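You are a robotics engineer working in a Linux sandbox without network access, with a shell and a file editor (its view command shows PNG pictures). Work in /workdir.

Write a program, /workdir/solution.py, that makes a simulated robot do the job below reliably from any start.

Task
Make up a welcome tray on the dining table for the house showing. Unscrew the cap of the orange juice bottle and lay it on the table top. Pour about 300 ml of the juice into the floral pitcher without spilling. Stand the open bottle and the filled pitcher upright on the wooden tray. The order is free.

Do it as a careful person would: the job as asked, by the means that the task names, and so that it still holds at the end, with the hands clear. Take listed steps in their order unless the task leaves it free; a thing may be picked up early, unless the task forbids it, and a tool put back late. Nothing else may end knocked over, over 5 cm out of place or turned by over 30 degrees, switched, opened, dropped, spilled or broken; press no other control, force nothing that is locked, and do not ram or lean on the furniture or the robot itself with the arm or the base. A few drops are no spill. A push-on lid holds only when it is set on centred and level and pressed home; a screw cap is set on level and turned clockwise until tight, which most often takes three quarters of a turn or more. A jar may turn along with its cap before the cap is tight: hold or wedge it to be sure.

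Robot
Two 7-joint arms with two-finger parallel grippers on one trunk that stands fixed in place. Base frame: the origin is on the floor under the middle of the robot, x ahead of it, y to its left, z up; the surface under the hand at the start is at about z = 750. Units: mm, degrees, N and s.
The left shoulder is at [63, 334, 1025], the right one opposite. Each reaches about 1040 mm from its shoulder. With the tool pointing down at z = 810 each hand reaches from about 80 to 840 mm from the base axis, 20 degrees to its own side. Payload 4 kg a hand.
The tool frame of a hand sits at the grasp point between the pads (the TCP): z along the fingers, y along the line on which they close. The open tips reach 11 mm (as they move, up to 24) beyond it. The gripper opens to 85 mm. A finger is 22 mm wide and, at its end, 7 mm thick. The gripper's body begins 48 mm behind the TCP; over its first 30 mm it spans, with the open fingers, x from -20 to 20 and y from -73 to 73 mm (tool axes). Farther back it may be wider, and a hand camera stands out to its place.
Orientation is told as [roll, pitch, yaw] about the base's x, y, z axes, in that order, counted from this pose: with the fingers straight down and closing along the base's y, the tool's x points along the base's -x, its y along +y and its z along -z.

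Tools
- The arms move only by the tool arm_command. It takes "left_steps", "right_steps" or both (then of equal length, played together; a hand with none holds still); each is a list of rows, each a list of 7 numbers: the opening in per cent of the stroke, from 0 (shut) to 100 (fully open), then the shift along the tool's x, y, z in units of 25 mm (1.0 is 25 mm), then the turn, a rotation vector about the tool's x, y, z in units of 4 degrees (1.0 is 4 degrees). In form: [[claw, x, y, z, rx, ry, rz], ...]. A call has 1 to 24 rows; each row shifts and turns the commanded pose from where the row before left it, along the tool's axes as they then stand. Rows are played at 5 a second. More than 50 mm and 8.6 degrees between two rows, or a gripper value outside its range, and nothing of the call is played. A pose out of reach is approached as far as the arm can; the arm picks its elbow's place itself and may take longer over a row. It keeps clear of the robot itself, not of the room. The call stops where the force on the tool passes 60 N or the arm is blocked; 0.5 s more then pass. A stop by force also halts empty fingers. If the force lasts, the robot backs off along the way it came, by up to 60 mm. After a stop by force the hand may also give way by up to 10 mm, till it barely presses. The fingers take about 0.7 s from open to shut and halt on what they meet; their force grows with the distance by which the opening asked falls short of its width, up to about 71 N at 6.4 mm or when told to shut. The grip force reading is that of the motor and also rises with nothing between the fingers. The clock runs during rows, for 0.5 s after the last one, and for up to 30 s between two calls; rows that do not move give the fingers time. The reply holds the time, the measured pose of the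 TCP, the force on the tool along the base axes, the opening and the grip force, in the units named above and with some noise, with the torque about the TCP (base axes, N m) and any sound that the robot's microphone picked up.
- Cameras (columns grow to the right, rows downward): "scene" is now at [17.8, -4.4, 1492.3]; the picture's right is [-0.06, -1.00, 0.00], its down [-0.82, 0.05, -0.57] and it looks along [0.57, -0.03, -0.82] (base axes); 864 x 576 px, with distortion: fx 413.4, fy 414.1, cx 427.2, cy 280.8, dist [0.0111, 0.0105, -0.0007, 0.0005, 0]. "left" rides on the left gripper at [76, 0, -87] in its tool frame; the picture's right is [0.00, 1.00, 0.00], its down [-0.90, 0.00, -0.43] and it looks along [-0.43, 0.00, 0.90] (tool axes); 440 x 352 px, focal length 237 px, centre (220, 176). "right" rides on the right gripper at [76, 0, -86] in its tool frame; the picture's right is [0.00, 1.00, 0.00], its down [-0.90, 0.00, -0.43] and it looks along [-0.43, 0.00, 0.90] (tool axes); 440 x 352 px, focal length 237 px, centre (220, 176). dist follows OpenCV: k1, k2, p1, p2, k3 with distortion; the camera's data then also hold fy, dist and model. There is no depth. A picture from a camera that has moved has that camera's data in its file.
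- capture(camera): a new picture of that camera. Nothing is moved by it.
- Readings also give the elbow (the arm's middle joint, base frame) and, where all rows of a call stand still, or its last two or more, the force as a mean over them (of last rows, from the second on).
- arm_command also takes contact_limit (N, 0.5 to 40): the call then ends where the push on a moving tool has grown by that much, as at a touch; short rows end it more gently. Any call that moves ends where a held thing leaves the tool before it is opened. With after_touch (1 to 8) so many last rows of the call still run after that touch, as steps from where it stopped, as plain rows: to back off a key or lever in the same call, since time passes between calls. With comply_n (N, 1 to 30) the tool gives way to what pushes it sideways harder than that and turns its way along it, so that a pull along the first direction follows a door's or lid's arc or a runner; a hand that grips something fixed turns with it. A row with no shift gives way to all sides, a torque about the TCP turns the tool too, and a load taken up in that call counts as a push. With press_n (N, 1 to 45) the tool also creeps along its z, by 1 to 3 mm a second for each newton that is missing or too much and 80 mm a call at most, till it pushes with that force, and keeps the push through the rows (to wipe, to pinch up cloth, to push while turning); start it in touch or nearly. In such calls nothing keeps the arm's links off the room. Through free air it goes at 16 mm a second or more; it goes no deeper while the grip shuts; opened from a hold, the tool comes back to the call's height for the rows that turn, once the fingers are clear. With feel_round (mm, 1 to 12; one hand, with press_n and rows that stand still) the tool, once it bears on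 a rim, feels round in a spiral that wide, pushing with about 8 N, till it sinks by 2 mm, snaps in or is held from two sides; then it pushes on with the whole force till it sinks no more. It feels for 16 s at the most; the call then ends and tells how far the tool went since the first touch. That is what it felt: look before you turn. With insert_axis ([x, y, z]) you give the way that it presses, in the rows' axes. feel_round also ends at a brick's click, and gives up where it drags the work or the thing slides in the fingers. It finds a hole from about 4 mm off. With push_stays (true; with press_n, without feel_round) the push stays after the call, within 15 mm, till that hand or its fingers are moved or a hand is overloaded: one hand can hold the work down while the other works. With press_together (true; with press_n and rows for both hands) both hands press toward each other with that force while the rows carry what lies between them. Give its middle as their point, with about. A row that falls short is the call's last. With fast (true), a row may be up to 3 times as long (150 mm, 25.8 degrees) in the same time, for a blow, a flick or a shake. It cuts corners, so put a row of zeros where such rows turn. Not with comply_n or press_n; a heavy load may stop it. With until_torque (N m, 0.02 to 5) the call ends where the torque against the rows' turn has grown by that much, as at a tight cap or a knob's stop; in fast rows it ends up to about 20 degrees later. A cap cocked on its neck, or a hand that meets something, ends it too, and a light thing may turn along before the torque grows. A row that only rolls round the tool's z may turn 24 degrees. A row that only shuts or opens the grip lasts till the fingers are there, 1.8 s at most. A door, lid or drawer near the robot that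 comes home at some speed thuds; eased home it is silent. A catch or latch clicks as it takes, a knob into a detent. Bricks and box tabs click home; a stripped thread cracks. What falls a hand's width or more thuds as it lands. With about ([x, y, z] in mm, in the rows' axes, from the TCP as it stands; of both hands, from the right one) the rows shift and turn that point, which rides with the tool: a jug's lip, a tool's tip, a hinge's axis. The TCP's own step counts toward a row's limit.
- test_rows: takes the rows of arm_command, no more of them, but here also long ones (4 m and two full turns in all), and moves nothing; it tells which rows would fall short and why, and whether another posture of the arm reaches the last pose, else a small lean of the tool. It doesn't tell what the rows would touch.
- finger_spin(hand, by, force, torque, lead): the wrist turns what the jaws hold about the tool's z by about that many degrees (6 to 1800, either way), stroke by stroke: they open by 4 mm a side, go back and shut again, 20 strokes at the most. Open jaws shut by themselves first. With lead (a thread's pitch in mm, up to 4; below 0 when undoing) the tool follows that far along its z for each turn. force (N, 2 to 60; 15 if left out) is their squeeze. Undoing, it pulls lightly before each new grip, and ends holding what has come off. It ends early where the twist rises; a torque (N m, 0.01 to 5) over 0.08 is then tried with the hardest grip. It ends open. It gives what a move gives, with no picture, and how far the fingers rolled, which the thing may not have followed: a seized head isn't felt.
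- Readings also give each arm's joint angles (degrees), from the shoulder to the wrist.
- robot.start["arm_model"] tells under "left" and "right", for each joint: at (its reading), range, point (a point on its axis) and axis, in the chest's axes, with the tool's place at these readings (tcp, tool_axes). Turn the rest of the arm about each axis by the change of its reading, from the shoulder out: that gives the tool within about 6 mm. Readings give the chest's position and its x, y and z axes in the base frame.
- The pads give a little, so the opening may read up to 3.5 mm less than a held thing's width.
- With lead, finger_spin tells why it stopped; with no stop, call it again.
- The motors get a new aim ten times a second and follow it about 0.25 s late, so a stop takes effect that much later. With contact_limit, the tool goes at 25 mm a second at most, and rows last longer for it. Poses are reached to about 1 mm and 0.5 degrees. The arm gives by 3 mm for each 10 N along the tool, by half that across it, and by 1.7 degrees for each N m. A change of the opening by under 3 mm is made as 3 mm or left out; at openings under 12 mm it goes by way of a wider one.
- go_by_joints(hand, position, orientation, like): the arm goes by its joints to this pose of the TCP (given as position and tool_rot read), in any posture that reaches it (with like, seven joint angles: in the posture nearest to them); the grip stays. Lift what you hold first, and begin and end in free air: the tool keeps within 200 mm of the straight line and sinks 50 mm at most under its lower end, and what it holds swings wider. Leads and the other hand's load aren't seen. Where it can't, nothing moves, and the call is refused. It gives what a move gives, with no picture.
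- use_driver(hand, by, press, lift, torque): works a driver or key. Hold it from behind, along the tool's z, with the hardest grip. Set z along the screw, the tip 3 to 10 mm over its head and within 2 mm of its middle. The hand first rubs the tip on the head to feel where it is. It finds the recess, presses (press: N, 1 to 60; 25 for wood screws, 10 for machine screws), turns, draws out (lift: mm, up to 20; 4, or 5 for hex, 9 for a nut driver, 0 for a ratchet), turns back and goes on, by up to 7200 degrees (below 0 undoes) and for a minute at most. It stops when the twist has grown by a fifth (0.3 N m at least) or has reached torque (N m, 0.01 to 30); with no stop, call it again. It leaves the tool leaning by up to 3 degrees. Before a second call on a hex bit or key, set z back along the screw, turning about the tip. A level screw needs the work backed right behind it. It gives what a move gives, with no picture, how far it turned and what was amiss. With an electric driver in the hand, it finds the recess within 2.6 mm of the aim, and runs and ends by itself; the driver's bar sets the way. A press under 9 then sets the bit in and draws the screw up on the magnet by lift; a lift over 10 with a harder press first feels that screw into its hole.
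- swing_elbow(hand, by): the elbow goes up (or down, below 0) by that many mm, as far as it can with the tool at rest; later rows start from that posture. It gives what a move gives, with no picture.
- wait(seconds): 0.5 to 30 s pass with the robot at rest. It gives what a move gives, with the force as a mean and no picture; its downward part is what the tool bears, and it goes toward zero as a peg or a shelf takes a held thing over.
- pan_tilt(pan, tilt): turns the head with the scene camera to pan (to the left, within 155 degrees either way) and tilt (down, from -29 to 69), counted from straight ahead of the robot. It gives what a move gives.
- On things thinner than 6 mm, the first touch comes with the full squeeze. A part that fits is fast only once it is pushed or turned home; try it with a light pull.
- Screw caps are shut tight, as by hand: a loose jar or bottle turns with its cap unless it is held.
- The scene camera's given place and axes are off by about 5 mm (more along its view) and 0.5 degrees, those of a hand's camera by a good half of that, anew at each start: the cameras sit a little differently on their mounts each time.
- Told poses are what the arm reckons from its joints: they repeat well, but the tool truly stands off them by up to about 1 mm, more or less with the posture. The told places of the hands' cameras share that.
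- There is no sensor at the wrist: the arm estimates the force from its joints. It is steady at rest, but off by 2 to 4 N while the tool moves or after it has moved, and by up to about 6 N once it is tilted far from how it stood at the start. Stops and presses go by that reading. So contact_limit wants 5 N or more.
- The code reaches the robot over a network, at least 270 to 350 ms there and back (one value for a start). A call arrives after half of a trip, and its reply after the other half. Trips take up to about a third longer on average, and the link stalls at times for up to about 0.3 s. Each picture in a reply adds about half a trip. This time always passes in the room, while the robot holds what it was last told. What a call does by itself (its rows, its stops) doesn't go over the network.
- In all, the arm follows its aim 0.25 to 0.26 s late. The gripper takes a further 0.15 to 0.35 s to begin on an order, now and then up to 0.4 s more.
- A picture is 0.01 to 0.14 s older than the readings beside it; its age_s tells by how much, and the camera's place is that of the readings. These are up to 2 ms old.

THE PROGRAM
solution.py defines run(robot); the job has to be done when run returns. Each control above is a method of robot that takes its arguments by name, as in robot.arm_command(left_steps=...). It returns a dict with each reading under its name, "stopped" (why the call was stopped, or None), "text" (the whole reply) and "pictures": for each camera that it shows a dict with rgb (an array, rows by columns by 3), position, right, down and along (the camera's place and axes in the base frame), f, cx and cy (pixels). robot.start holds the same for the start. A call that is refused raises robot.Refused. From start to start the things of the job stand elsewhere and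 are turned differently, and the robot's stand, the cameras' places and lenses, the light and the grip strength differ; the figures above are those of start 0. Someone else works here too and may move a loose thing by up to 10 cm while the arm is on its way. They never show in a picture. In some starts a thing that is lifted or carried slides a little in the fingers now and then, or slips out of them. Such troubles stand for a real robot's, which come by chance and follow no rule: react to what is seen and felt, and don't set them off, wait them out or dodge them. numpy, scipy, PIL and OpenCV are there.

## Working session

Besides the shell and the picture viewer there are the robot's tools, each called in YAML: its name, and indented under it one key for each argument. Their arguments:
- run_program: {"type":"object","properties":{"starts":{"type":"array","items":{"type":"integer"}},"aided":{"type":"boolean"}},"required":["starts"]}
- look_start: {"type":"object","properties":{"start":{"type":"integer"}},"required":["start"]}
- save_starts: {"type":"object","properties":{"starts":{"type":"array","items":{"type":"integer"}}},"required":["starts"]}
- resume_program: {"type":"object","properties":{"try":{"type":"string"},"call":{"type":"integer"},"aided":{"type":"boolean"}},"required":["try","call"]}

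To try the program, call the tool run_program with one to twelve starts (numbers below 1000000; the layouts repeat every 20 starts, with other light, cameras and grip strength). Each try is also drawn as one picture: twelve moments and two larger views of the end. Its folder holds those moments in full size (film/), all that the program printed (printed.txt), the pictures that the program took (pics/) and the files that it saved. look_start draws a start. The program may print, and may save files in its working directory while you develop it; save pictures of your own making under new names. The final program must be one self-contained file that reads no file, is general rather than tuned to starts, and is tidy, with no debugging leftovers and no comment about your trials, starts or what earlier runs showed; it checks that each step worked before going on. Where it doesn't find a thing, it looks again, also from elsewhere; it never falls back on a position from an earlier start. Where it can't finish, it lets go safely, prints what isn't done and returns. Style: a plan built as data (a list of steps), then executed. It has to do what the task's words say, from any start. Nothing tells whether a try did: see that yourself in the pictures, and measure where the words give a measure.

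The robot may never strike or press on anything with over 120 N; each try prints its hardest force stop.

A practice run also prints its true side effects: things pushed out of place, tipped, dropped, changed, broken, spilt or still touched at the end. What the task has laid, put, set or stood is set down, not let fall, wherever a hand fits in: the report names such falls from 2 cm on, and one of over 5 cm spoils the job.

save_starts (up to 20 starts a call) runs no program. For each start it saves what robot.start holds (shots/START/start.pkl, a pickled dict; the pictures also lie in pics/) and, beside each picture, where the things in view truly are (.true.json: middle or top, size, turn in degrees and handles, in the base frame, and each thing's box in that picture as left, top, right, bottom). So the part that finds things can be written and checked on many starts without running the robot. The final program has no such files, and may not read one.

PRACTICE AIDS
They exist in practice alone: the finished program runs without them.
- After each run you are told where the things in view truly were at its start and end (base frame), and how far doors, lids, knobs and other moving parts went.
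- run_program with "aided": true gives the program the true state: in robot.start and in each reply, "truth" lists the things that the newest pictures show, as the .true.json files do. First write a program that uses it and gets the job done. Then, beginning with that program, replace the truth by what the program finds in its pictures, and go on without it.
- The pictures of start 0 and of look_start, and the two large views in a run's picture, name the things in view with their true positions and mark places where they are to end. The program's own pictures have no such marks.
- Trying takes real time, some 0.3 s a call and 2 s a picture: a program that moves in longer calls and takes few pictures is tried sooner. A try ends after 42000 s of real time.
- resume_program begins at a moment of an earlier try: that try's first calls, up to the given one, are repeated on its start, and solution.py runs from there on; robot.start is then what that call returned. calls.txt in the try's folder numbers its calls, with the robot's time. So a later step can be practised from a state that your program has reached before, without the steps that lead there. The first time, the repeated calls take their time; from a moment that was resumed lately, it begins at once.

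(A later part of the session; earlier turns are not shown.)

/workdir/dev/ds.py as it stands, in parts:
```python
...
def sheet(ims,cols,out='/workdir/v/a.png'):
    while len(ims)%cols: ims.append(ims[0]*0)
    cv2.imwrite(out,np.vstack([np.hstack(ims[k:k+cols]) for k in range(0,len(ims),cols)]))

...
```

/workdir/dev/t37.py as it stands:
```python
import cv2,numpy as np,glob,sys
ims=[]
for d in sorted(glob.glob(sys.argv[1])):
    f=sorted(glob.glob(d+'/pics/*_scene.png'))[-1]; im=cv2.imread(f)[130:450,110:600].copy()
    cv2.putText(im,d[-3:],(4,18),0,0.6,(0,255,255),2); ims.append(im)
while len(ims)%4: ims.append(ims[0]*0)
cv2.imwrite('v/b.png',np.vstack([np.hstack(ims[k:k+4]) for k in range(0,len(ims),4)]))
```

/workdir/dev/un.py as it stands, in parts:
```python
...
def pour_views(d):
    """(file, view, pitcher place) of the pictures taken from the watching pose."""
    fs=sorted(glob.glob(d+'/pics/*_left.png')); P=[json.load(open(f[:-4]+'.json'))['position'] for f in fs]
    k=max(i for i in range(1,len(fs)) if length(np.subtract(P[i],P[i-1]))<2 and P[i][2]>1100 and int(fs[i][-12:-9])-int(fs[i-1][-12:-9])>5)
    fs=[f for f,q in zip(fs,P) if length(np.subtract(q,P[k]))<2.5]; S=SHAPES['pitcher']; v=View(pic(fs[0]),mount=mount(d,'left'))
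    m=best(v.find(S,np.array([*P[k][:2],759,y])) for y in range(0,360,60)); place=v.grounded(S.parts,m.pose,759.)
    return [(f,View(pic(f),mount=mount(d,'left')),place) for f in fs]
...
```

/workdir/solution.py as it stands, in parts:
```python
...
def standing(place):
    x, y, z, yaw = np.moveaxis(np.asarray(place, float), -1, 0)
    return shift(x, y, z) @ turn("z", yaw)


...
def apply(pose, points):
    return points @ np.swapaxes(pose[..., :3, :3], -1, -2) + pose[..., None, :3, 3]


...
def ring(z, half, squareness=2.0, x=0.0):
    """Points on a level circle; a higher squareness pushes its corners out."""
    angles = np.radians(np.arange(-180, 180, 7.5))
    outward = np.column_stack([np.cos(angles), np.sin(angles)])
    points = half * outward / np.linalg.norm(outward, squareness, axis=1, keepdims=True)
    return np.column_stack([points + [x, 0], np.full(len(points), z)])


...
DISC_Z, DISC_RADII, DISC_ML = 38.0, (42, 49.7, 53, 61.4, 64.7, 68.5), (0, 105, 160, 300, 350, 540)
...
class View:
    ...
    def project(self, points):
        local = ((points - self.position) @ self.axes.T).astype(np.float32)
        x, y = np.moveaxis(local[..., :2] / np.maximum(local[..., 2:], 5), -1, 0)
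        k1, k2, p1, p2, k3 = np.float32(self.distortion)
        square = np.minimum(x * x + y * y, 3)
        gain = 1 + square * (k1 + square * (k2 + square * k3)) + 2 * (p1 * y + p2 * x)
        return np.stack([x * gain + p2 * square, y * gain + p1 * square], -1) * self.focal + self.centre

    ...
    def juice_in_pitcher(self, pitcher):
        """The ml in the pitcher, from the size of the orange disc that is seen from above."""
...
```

run_program:
  starts: [902,903,904,908,909,910,912,913,915,916,917,918]

```text
start 902: the program ran to its end; ended at 371 s after 137 calls; force stops 0; side effects: none; picture: runs/020_start902/film.png
truly, at the start (base frame, mm): orange juice bottle middle [541.0, -332.0, 866.0], turned 21.0 degrees; dining table top top [670.0, -40.0, 750.0], turned 90.0 degrees; floral pitcher middle [455.0, -133.0, 843.0], turned -115.0 degrees; wooden tray middle [523.0, 297.0, 781.0], turned 95.0 degrees; lid middle [541.0, -332.0, 979.0], turned 21.0 degrees
truly, at the end (base frame, mm): orange juice bottle middle [557.0, 217.0, 875.0], turned 30.0 degrees; dining table top top [670.0, -40.0, 750.0], turned 90.0 degrees; floral pitcher middle [502.0, 393.0, 852.0], turned -116.0 degrees; wooden tray middle [523.0, 297.0, 781.0], turned 95.0 degrees
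Next: find the tray, the pitcher and the bottle
Next: stand the pitcher on the tray
Next: find the tray, the pitcher and the bottle
Next: take hold of the shut bottle
Next: find the tray, the pitcher and the bottle
Next: take hold of the shut bottle
Next: unscrew the cap
Next: put the cap down
Next: find the tray, the pitcher and the bottle
Next: pour 300 ml into the pitcher
185 ml are seen in the pitcher; 175 of 605 ml were due.
298 ml are seen in the pitcher; 300 of 607 ml were due.
Next: stand the bottle on the tray
Next: find the tray, the pitcher and the bottle
Done.

start 903: the program ran to its end; ended at 341 s after 132 calls; force stops 0; side effects: none; picture: runs/020_start903/film.png
truly, at the start (base frame, mm): orange juice bottle middle [340.0, -86.0, 866.0], turned -14.0 degrees; dining table top top [620.0, -40.0, 750.0], turned 90.0 degrees; floral pitcher middle [489.0, -307.0, 843.0], turned -104.0 degrees; wooden tray middle [468.0, 279.0, 781.0], turned -90.0 degrees; lid middle [340.0, -86.0, 979.0], turned -14.0 degrees
truly, at the end (base frame, mm): orange juice bottle middle [474.0, 155.0, 875.0], turned 19.0 degrees; dining table top top [620.0, -40.0, 750.0], turned 90.0 degrees; floral pitcher middle [472.0, 361.0, 852.0], turned -78.0 degrees; wooden tray middle [468.0, 279.0, 781.0], turned -90.0 degrees
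Next: find the tray, the pitcher and the bottle
Next: stand the pitcher on the tray
Next: find the tray, the pitcher and the bottle
Next: take hold of the shut bottle
Next: find the tray, the pitcher and the bottle
Next: take hold of the shut bottle
Next: unscrew the cap
Next: put the cap down
Next: find the tray, the pitcher and the bottle
Next: pour 300 ml into the pitcher
156 ml are seen in the pitcher; 151 of 581 ml were due.
302 ml are seen in the pitcher; 300 of 581 ml were due.
Next: stand the bottle on the tray
Next: find the tray, the pitcher and the bottle
Done.

start 904: the program ran to its end; ended at 295 s after 115 calls; force stops 0; side effects: none; picture: runs/020_start904/film.png
truly, at the start (base frame, mm): orange juice bottle middle [459.0, 109.0, 866.0], turned 9.0 degrees; dining table top top [670.0, 10.0, 750.0], turned 90.0 degrees; floral pitcher middle [517.0, -197.0, 843.0], turned -105.0 degrees; wooden tray middle [617.0, 382.0, 781.0], turned -13.0 degrees; lid middle [459.0, 109.0, 979.0], turned 9.0 degrees
truly, at the end (base frame, mm): orange juice bottle middle [505.0, 428.0, 875.0], turned -7.0 degrees; dining table top top [670.0, 10.0, 750.0], turned 90.0 degrees; floral pitcher middle [684.0, 333.0, 852.0], turned -144.0 degrees; wooden tray middle [617.0, 382.0, 781.0], turned -13.0 degrees
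Next: find the tray, the pitcher and the bottle
Next: stand the pitcher on the tray
Next: find the tray, the pitcher and the bottle
Next: take hold of the shut bottle
Next: unscrew the cap
Next: put the cap down
Next: find the tray, the pitcher and the bottle
Next: pour 300 ml into the pitcher
189 ml are seen in the pitcher; 204 of 634 ml were due.
305 ml are seen in the pitcher; 300 of 634 ml were due.
Next: stand the bottle on the tray
Next: find the tray, the pitcher and the bottle
Done.

start 908: the program ran to its end; ended at 368 s after 141 calls; force stops 0; side effects: none; picture: runs/020_start908/film.png
truly, at the start (base frame, mm): orange juice bottle middle [461.0, -289.0, 866.0], turned 108.0 degrees; dining table top top [670.0, -90.0, 750.0], turned 90.0 degrees; floral pitcher middle [558.0, -13.0, 843.0], turned -177.0 degrees; wooden tray middle [656.0, 243.0, 781.0], turned -178.0 degrees; lid middle [461.0, -289.0, 979.0], turned 108.0 degrees
truly, at the end (base frame, mm): orange juice bottle middle [548.0, 288.0, 875.0], turned 63.0 degrees; dining table top top [670.0, -90.0, 750.0], turned 90.0 degrees; floral pitcher middle [735.0, 230.0, 852.0], turned -169.0 degrees; wooden tray middle [656.0, 243.0, 781.0], turned -178.0 degrees
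Next: find the tray, the pitcher and the bottle
Next: stand the pitcher on the tray
Next: find the tray, the pitcher and the bottle
Next: take hold of the shut bottle
Next: find the tray, the pitcher and the bottle
Next: take hold of the shut bottle
Next: unscrew the cap
Next: put the cap down
Next: find the tray, the pitcher and the bottle
Next: pour 300 ml into the pitcher
143 ml are seen in the pitcher; 144 of 574 ml were due.
309 ml are seen in the pitcher; 300 of 574 ml were due.
Next: stand the bottle on the tray
Next: find the tray, the pitcher and the bottle
Done.

start 909: the program ran to its end; ended at 300 s after 115 calls; force stops 0; side effects: none; picture: runs/020_start909/film.png
truly, at the start (base frame, mm): orange juice bottle middle [394.0, -25.0, 866.0], turned -68.0 degrees; dining table top top [670.0, -40.0, 750.0], turned 90.0 degrees; floral pitcher middle [564.0, -341.0, 843.0], turned -18.0 degrees; wooden tray middle [650.0, 200.0, 781.0], turned 0.0 degrees; lid middle [394.0, -25.0, 979.0], turned -68.0 degrees
truly, at the end (base frame, mm): orange juice bottle middle [747.0, 151.0, 875.0], turned -91.0 degrees; dining table top top [670.0, -40.0, 750.0], turned 90.0 degrees; floral pitcher middle [562.0, 234.0, 852.0], turned -16.0 degrees; wooden tray middle [650.0, 200.0, 781.0], turned 0.0 degrees
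Next: find the tray, the pitcher and the bottle
Next: stand the pitcher on the tray
Next: find the tray, the pitcher and the bottle
Next: take hold of the shut bottle
Next: unscrew the cap
Next: put the cap down
Next: find the tray, the pitcher and the bottle
Next: pour 300 ml into the pitcher
198 ml are seen in the pitcher; 204 of 634 ml were due.
302 ml are seen in the pitcher; 300 of 634 ml were due.
Next: stand the bottle on the tray
Next: find the tray, the pitcher and the bottle
Done.

start 910: the program ran to its end; ended at 347 s after 130 calls; force stops 0; side effects: none; picture: runs/020_start910/film.png
truly, at the start (base frame, mm): orange juice bottle middle [395.0, -128.0, 866.0], turned 178.0 degrees; dining table top top [620.0, -40.0, 750.0], turned 90.0 degrees; floral pitcher middle [432.0, -335.0, 843.0], turned -174.0 degrees; wooden tray middle [421.0, 261.0, 781.0], turned -69.0 degrees; lid middle [395.0, -128.0, 979.0], turned 177.0 degrees
truly, at the end (base frame, mm): orange juice bottle middle [377.0, 351.0, 875.0], turned 153.0 degrees; dining table top top [620.0, -40.0, 750.0], turned 90.0 degrees; floral pitcher middle [487.0, 175.0, 852.0], turned 179.0 degrees; wooden tray middle [421.0, 261.0, 781.0], turned -69.0 degrees
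Next: find the tray, the pitcher and the bottle
Next: stand the pitcher on the tray
Trouble: the pitcher has been moved
Next: find the tray, the pitcher and the bottle
Next: stand the pitcher on the tray
Next: find the tray, the pitcher and the bottle
Next: take hold of the shut bottle
Next: unscrew the cap
Next: put the cap down
Next: find the tray, the pitcher and the bottle
Next: pour 300 ml into the pitcher
248 ml are seen in the pitcher; 261 of 691 ml were due.
281 ml are seen in the pitcher; 300 of 691 ml were due.
Next: stand the bottle on the tray
Next: find the tray, the pitcher and the bottle
Done.

start 912: the program ran to its end; ended at 310 s after 121 calls; force stops 0; side effects: none; picture: runs/020_start912/film.png
truly, at the start (base frame, mm): orange juice bottle middle [484.0, -215.0, 866.0], turned 14.0 degrees; dining table top top [670.0, -40.0, 750.0], turned 90.0 degrees; floral pitcher middle [624.0, -117.0, 843.0], turned -92.0 degrees; wooden tray middle [650.0, 200.0, 781.0], turned 0.0 degrees; lid middle [484.0, -215.0, 979.0], turned 14.0 degrees
truly, at the end (base frame, mm): orange juice bottle middle [531.0, 184.0, 875.0], turned 10.0 degrees; dining table top top [670.0, -40.0, 750.0], turned 90.0 degrees; floral pitcher middle [728.0, 185.0, 852.0], turned -100.0 degrees; wooden tray middle [650.0, 200.0, 781.0], turned 0.0 degrees
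Next: find the tray, the pitcher and the bottle
Next: stand the pitcher on the tray
Next: find the tray, the pitcher and the bottle
Next: take hold of the shut bottle
Next: unscrew the cap
Next: put the cap down
Next: find the tray, the pitcher and the bottle
Next: pour 300 ml into the pitcher
235 ml are seen in the pitcher; 235 of 665 ml were due.
309 ml are seen in the pitcher; 300 of 665 ml were due.
Next: stand the bottle on the tray
Next: find the tray, the pitcher and the bottle
Done.

start 913: the program ran to its end; ended at 305 s after 114 calls; force stops 0; side effects: none; picture: runs/020_start913/film.png
truly, at the start (base frame, mm): orange juice bottle middle [319.0, -151.0, 866.0], turned -3.0 degrees; dining table top top [670.0, 10.0, 750.0], turned 90.0 degrees; floral pitcher middle [666.0, -100.0, 843.0], turned 0.0 degrees; wooden tray middle [630.0, 374.0, 781.0], turned -178.0 degrees; lid middle [319.0, -151.0, 979.0], turned -3.0 degrees
truly, at the end (base frame, mm): orange juice bottle middle [729.0, 322.0, 875.0], turned -39.0 degrees; dining table top top [670.0, 10.0, 750.0], turned 90.0 degrees; floral pitcher middle [561.0, 407.0, 852.0], turned -2.0 degrees; wooden tray middle [630.0, 374.0, 781.0], turned -178.0 degrees
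Next: find the tray, the pitcher and the bottle
Next: stand the pitcher on the tray
Next: find the tray, the pitcher and the bottle
Next: take hold of the shut bottle
Next: unscrew the cap
Next: put the cap down
Next: find the tray, the pitcher and the bottle
Next: pour 300 ml into the pitcher
92 ml are seen in the pitcher; 105 of 535 ml were due.
305 ml are seen in the pitcher; 300 of 535 ml were due.
Next: stand the bottle on the tray
Next: find the tray, the pitcher and the bottle
Done.

start 915: the program ran to its end; ended at 302 s after 116 calls; force stops 0; side effects: none; picture: runs/020_start915/film.png
truly, at the start (base frame, mm): orange juice bottle middle [437.0, -21.0, 866.0], turned 168.0 degrees; dining table top top [670.0, -40.0, 750.0], turned 90.0 degrees; floral pitcher middle [608.0, -144.0, 843.0], turned 92.0 degrees; wooden tray middle [650.0, 200.0, 781.0], turned 0.0 degrees; lid middle [437.0, -21.0, 979.0], turned 168.0 degrees
truly, at the end (base frame, mm): orange juice bottle middle [540.0, 171.0, 875.0], turned 173.0 degrees; dining table top top [670.0, -40.0, 750.0], turned 90.0 degrees; floral pitcher middle [734.0, 192.0, 852.0], turned 92.0 degrees; wooden tray middle [650.0, 200.0, 781.0], turned 0.0 degrees
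Next: find the tray, the pitcher and the bottle
Next: stand the pitcher on the tray
Next: find the tray, the pitcher and the bottle
Next: take hold of the shut bottle
Next: unscrew the cap
Next: put the cap down
Next: find the tray, the pitcher and the bottle
Next: pour 300 ml into the pitcher
206 ml are seen in the pitcher; 194 of 624 ml were due.
317 ml are seen in the pitcher; 300 of 624 ml were due.
Next: stand the bottle on the tray
Next: find the tray, the pitcher and the bottle
Done.

start 916: the program ran to its end; ended at 327 s after 123 calls; force stops 0; side effects: none; picture: runs/020_start916/film.png
truly, at the start (base frame, mm): orange juice bottle middle [373.0, -188.0, 866.0], turned -107.0 degrees; dining table top top [620.0, -90.0, 750.0], turned 90.0 degrees; floral pitcher middle [565.0, -290.0, 843.0], turned 88.0 degrees; wooden tray middle [600.0, 150.0, 781.0], turned 0.0 degrees; lid middle [373.0, -188.0, 979.0], turned -107.0 degrees
truly, at the end (base frame, mm): orange juice bottle middle [486.0, 101.0, 875.0], turned -91.0 degrees; dining table top top [620.0, -90.0, 750.0], turned 90.0 degrees; floral pitcher middle [684.0, 126.0, 852.0], turned 94.0 degrees; wooden tray middle [600.0, 150.0, 781.0], turned 0.0 degrees
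Next: find the tray, the pitcher and the bottle
Next: stand the pitcher on the tray
Next: find the tray, the pitcher and the bottle
Next: take hold of the shut bottle
Next: unscrew the cap
Next: put the cap down
Next: find the tray, the pitcher and the bottle
Next: pour 300 ml into the pitcher
210 ml are seen in the pitcher; 206 of 636 ml were due.
324 ml are seen in the pitcher; 300 of 636 ml were due.
Next: stand the bottle on the tray
Next: find the tray, the pitcher and the bottle
Done.

start 917: the program ran to its end; ended at 350 s after 139 calls; force stops 0; side effects: none; picture: runs/020_start917/film.png
truly, at the start (base frame, mm): orange juice bottle middle [313.0, 24.0, 866.0], turned -13.0 degrees; dining table top top [670.0, -40.0, 750.0], turned 90.0 degrees; floral pitcher middle [423.0, -153.0, 843.0], turned 42.0 degrees; wooden tray middle [590.0, 365.0, 781.0], turned -13.0 degrees; lid middle [313.0, 24.0, 979.0], turned -13.0 degrees
truly, at the end (base frame, mm): orange juice bottle middle [475.0, 378.0, 875.0], turned -9.0 degrees; dining table top top [670.0, -40.0, 750.0], turned 90.0 degrees; floral pitcher middle [678.0, 347.0, 852.0], turned 47.0 degrees; wooden tray middle [590.0, 365.0, 781.0], turned -13.0 degrees
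Next: find the tray, the pitcher and the bottle
Next: stand the pitcher on the tray
Next: find the tray, the pitcher and the bottle
Next: take hold of the shut bottle
Next: find the tray, the pitcher and the bottle
Next: take hold of the shut bottle
Next: unscrew the cap
Next: put the cap down
Next: find the tray, the pitcher and the bottle
Next: pour 300 ml into the pitcher
114 ml are seen in the pitcher; 110 of 540 ml were due.
305 ml are seen in the pitcher; 300 of 540 ml were due.
Next: stand the bottle on the tray
Next: find the tray, the pitcher and the bottle
Done.

start 918: the program ran to its end; ended at 318 s after 125 calls; force stops 0; side effects: none; picture: runs/020_start918/film.png
truly, at the start (base frame, mm): orange juice bottle middle [492.0, -149.0, 866.0], turned -44.0 degrees; dining table top top [670.0, -40.0, 750.0], turned 90.0 degrees; floral pitcher middle [666.0, -150.0, 843.0], turned 0.0 degrees; wooden tray middle [650.0, 200.0, 781.0], turned 0.0 degrees; lid middle [492.0, -149.0, 979.0], turned -44.0 degrees
truly, at the end (base frame, mm): orange juice bottle middle [548.0, 164.0, 875.0], turned 73.0 degrees; dining table top top [670.0, -40.0, 750.0], turned 90.0 degrees; floral pitcher middle [761.0, 214.0, 852.0], turned 24.0 degrees; wooden tray middle [650.0, 200.0, 781.0], turned 0.0 degrees
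Next: find the tray, the pitcher and the bottle
Next: stand the pitcher on the tray
Next: find the tray, the pitcher and the bottle
Next: take hold of the shut bottle
Next: unscrew the cap
Next: put the cap down
Next: find the tray, the pitcher and the bottle
Next: pour 300 ml into the pitcher
198 ml are seen in the pitcher; 196 of 626 ml were due.
302 ml are seen in the pitcher; 300 of 626 ml were due.
Next: stand the bottle on the tray
Next: find the tray, the pitcher and the bottle
Done.
```

```bash
cd /workdir; md5sum solution.py runs/020_start918/solution.py; mkdir -p keep/r20; cp -r runs/020_* keep/r20/; python3 dev/t37.py "keep/r20/*"; cd dev; python3 - <<'E'
from un import *
ims=[]
for d in sorted(glob.glob('/workdir/keep/r20/*')):
    f,v,pl=pour_views(d)[-1]; im=cv2.imread(f); ml=v.juice_in_pitcher(pl)
    for q in v.project(apply(standing(pl),ring(DISC_Z,np.interp(ml,DISC_ML,DISC_RADII))[::3])): cv2.circle(im,(int(round(q[0])),int(round(q[1]))),1,(255,255,0),-1)
    cv2.putText(im,f'{d[-3:]} {ml:.0f}',(4,18),0,0.6,(0,255,255),2); ims.append(im)
sheet(ims,4)
E
```

```text
22b6679a9b1caf58d362b72847b945a1  solution.py
22b6679a9b1caf58d362b72847b945a1  runs/020_start918/solution.py
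```

View /workdir/v/b.png

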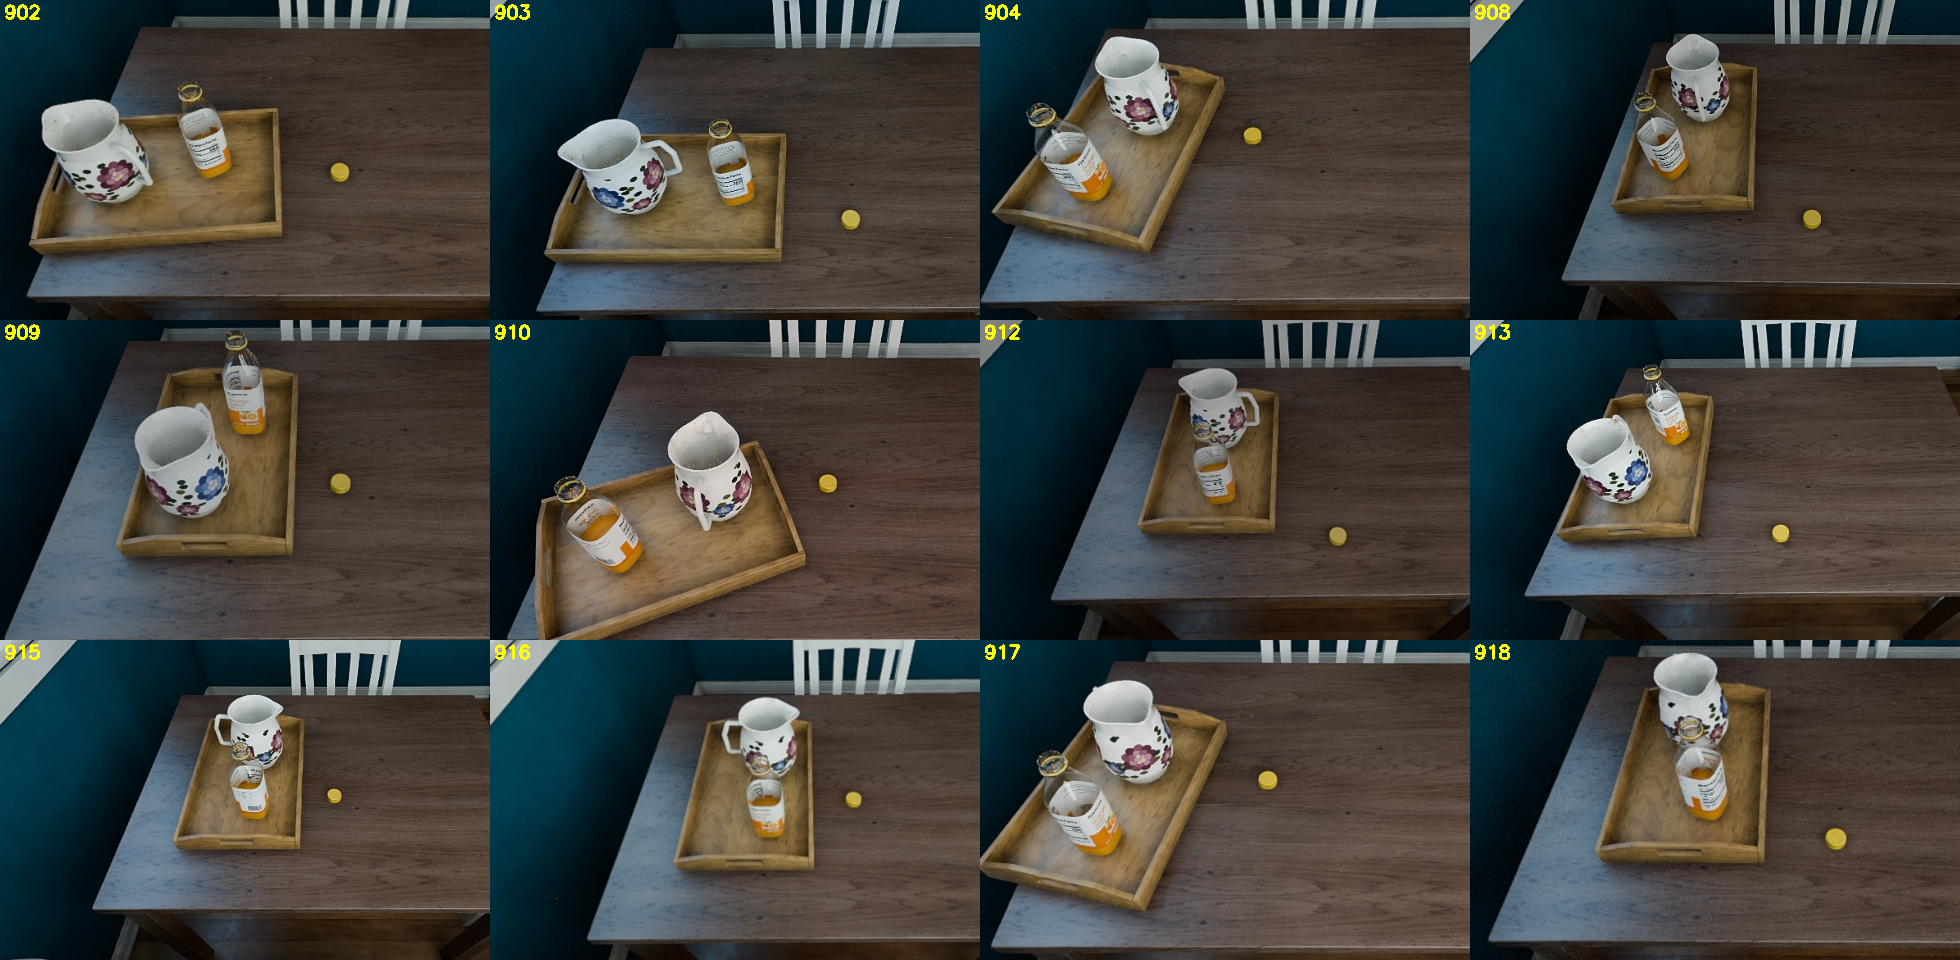

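View /workdir/v/a.png

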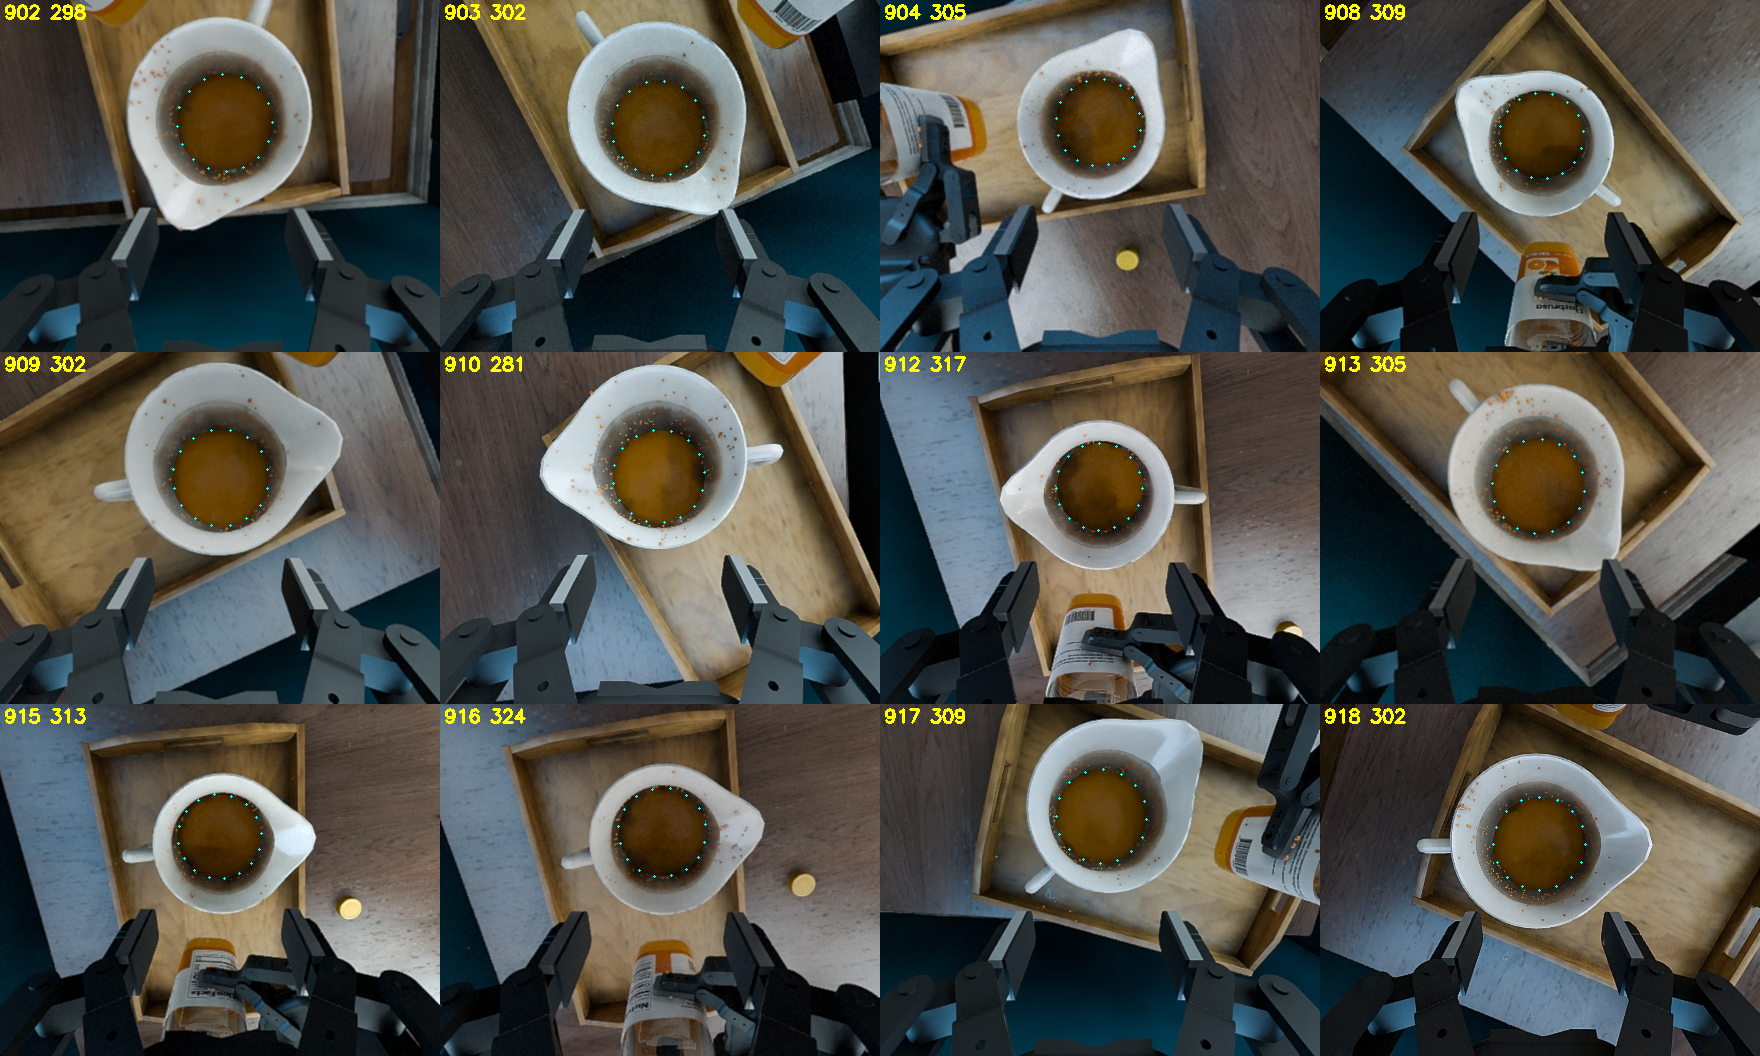

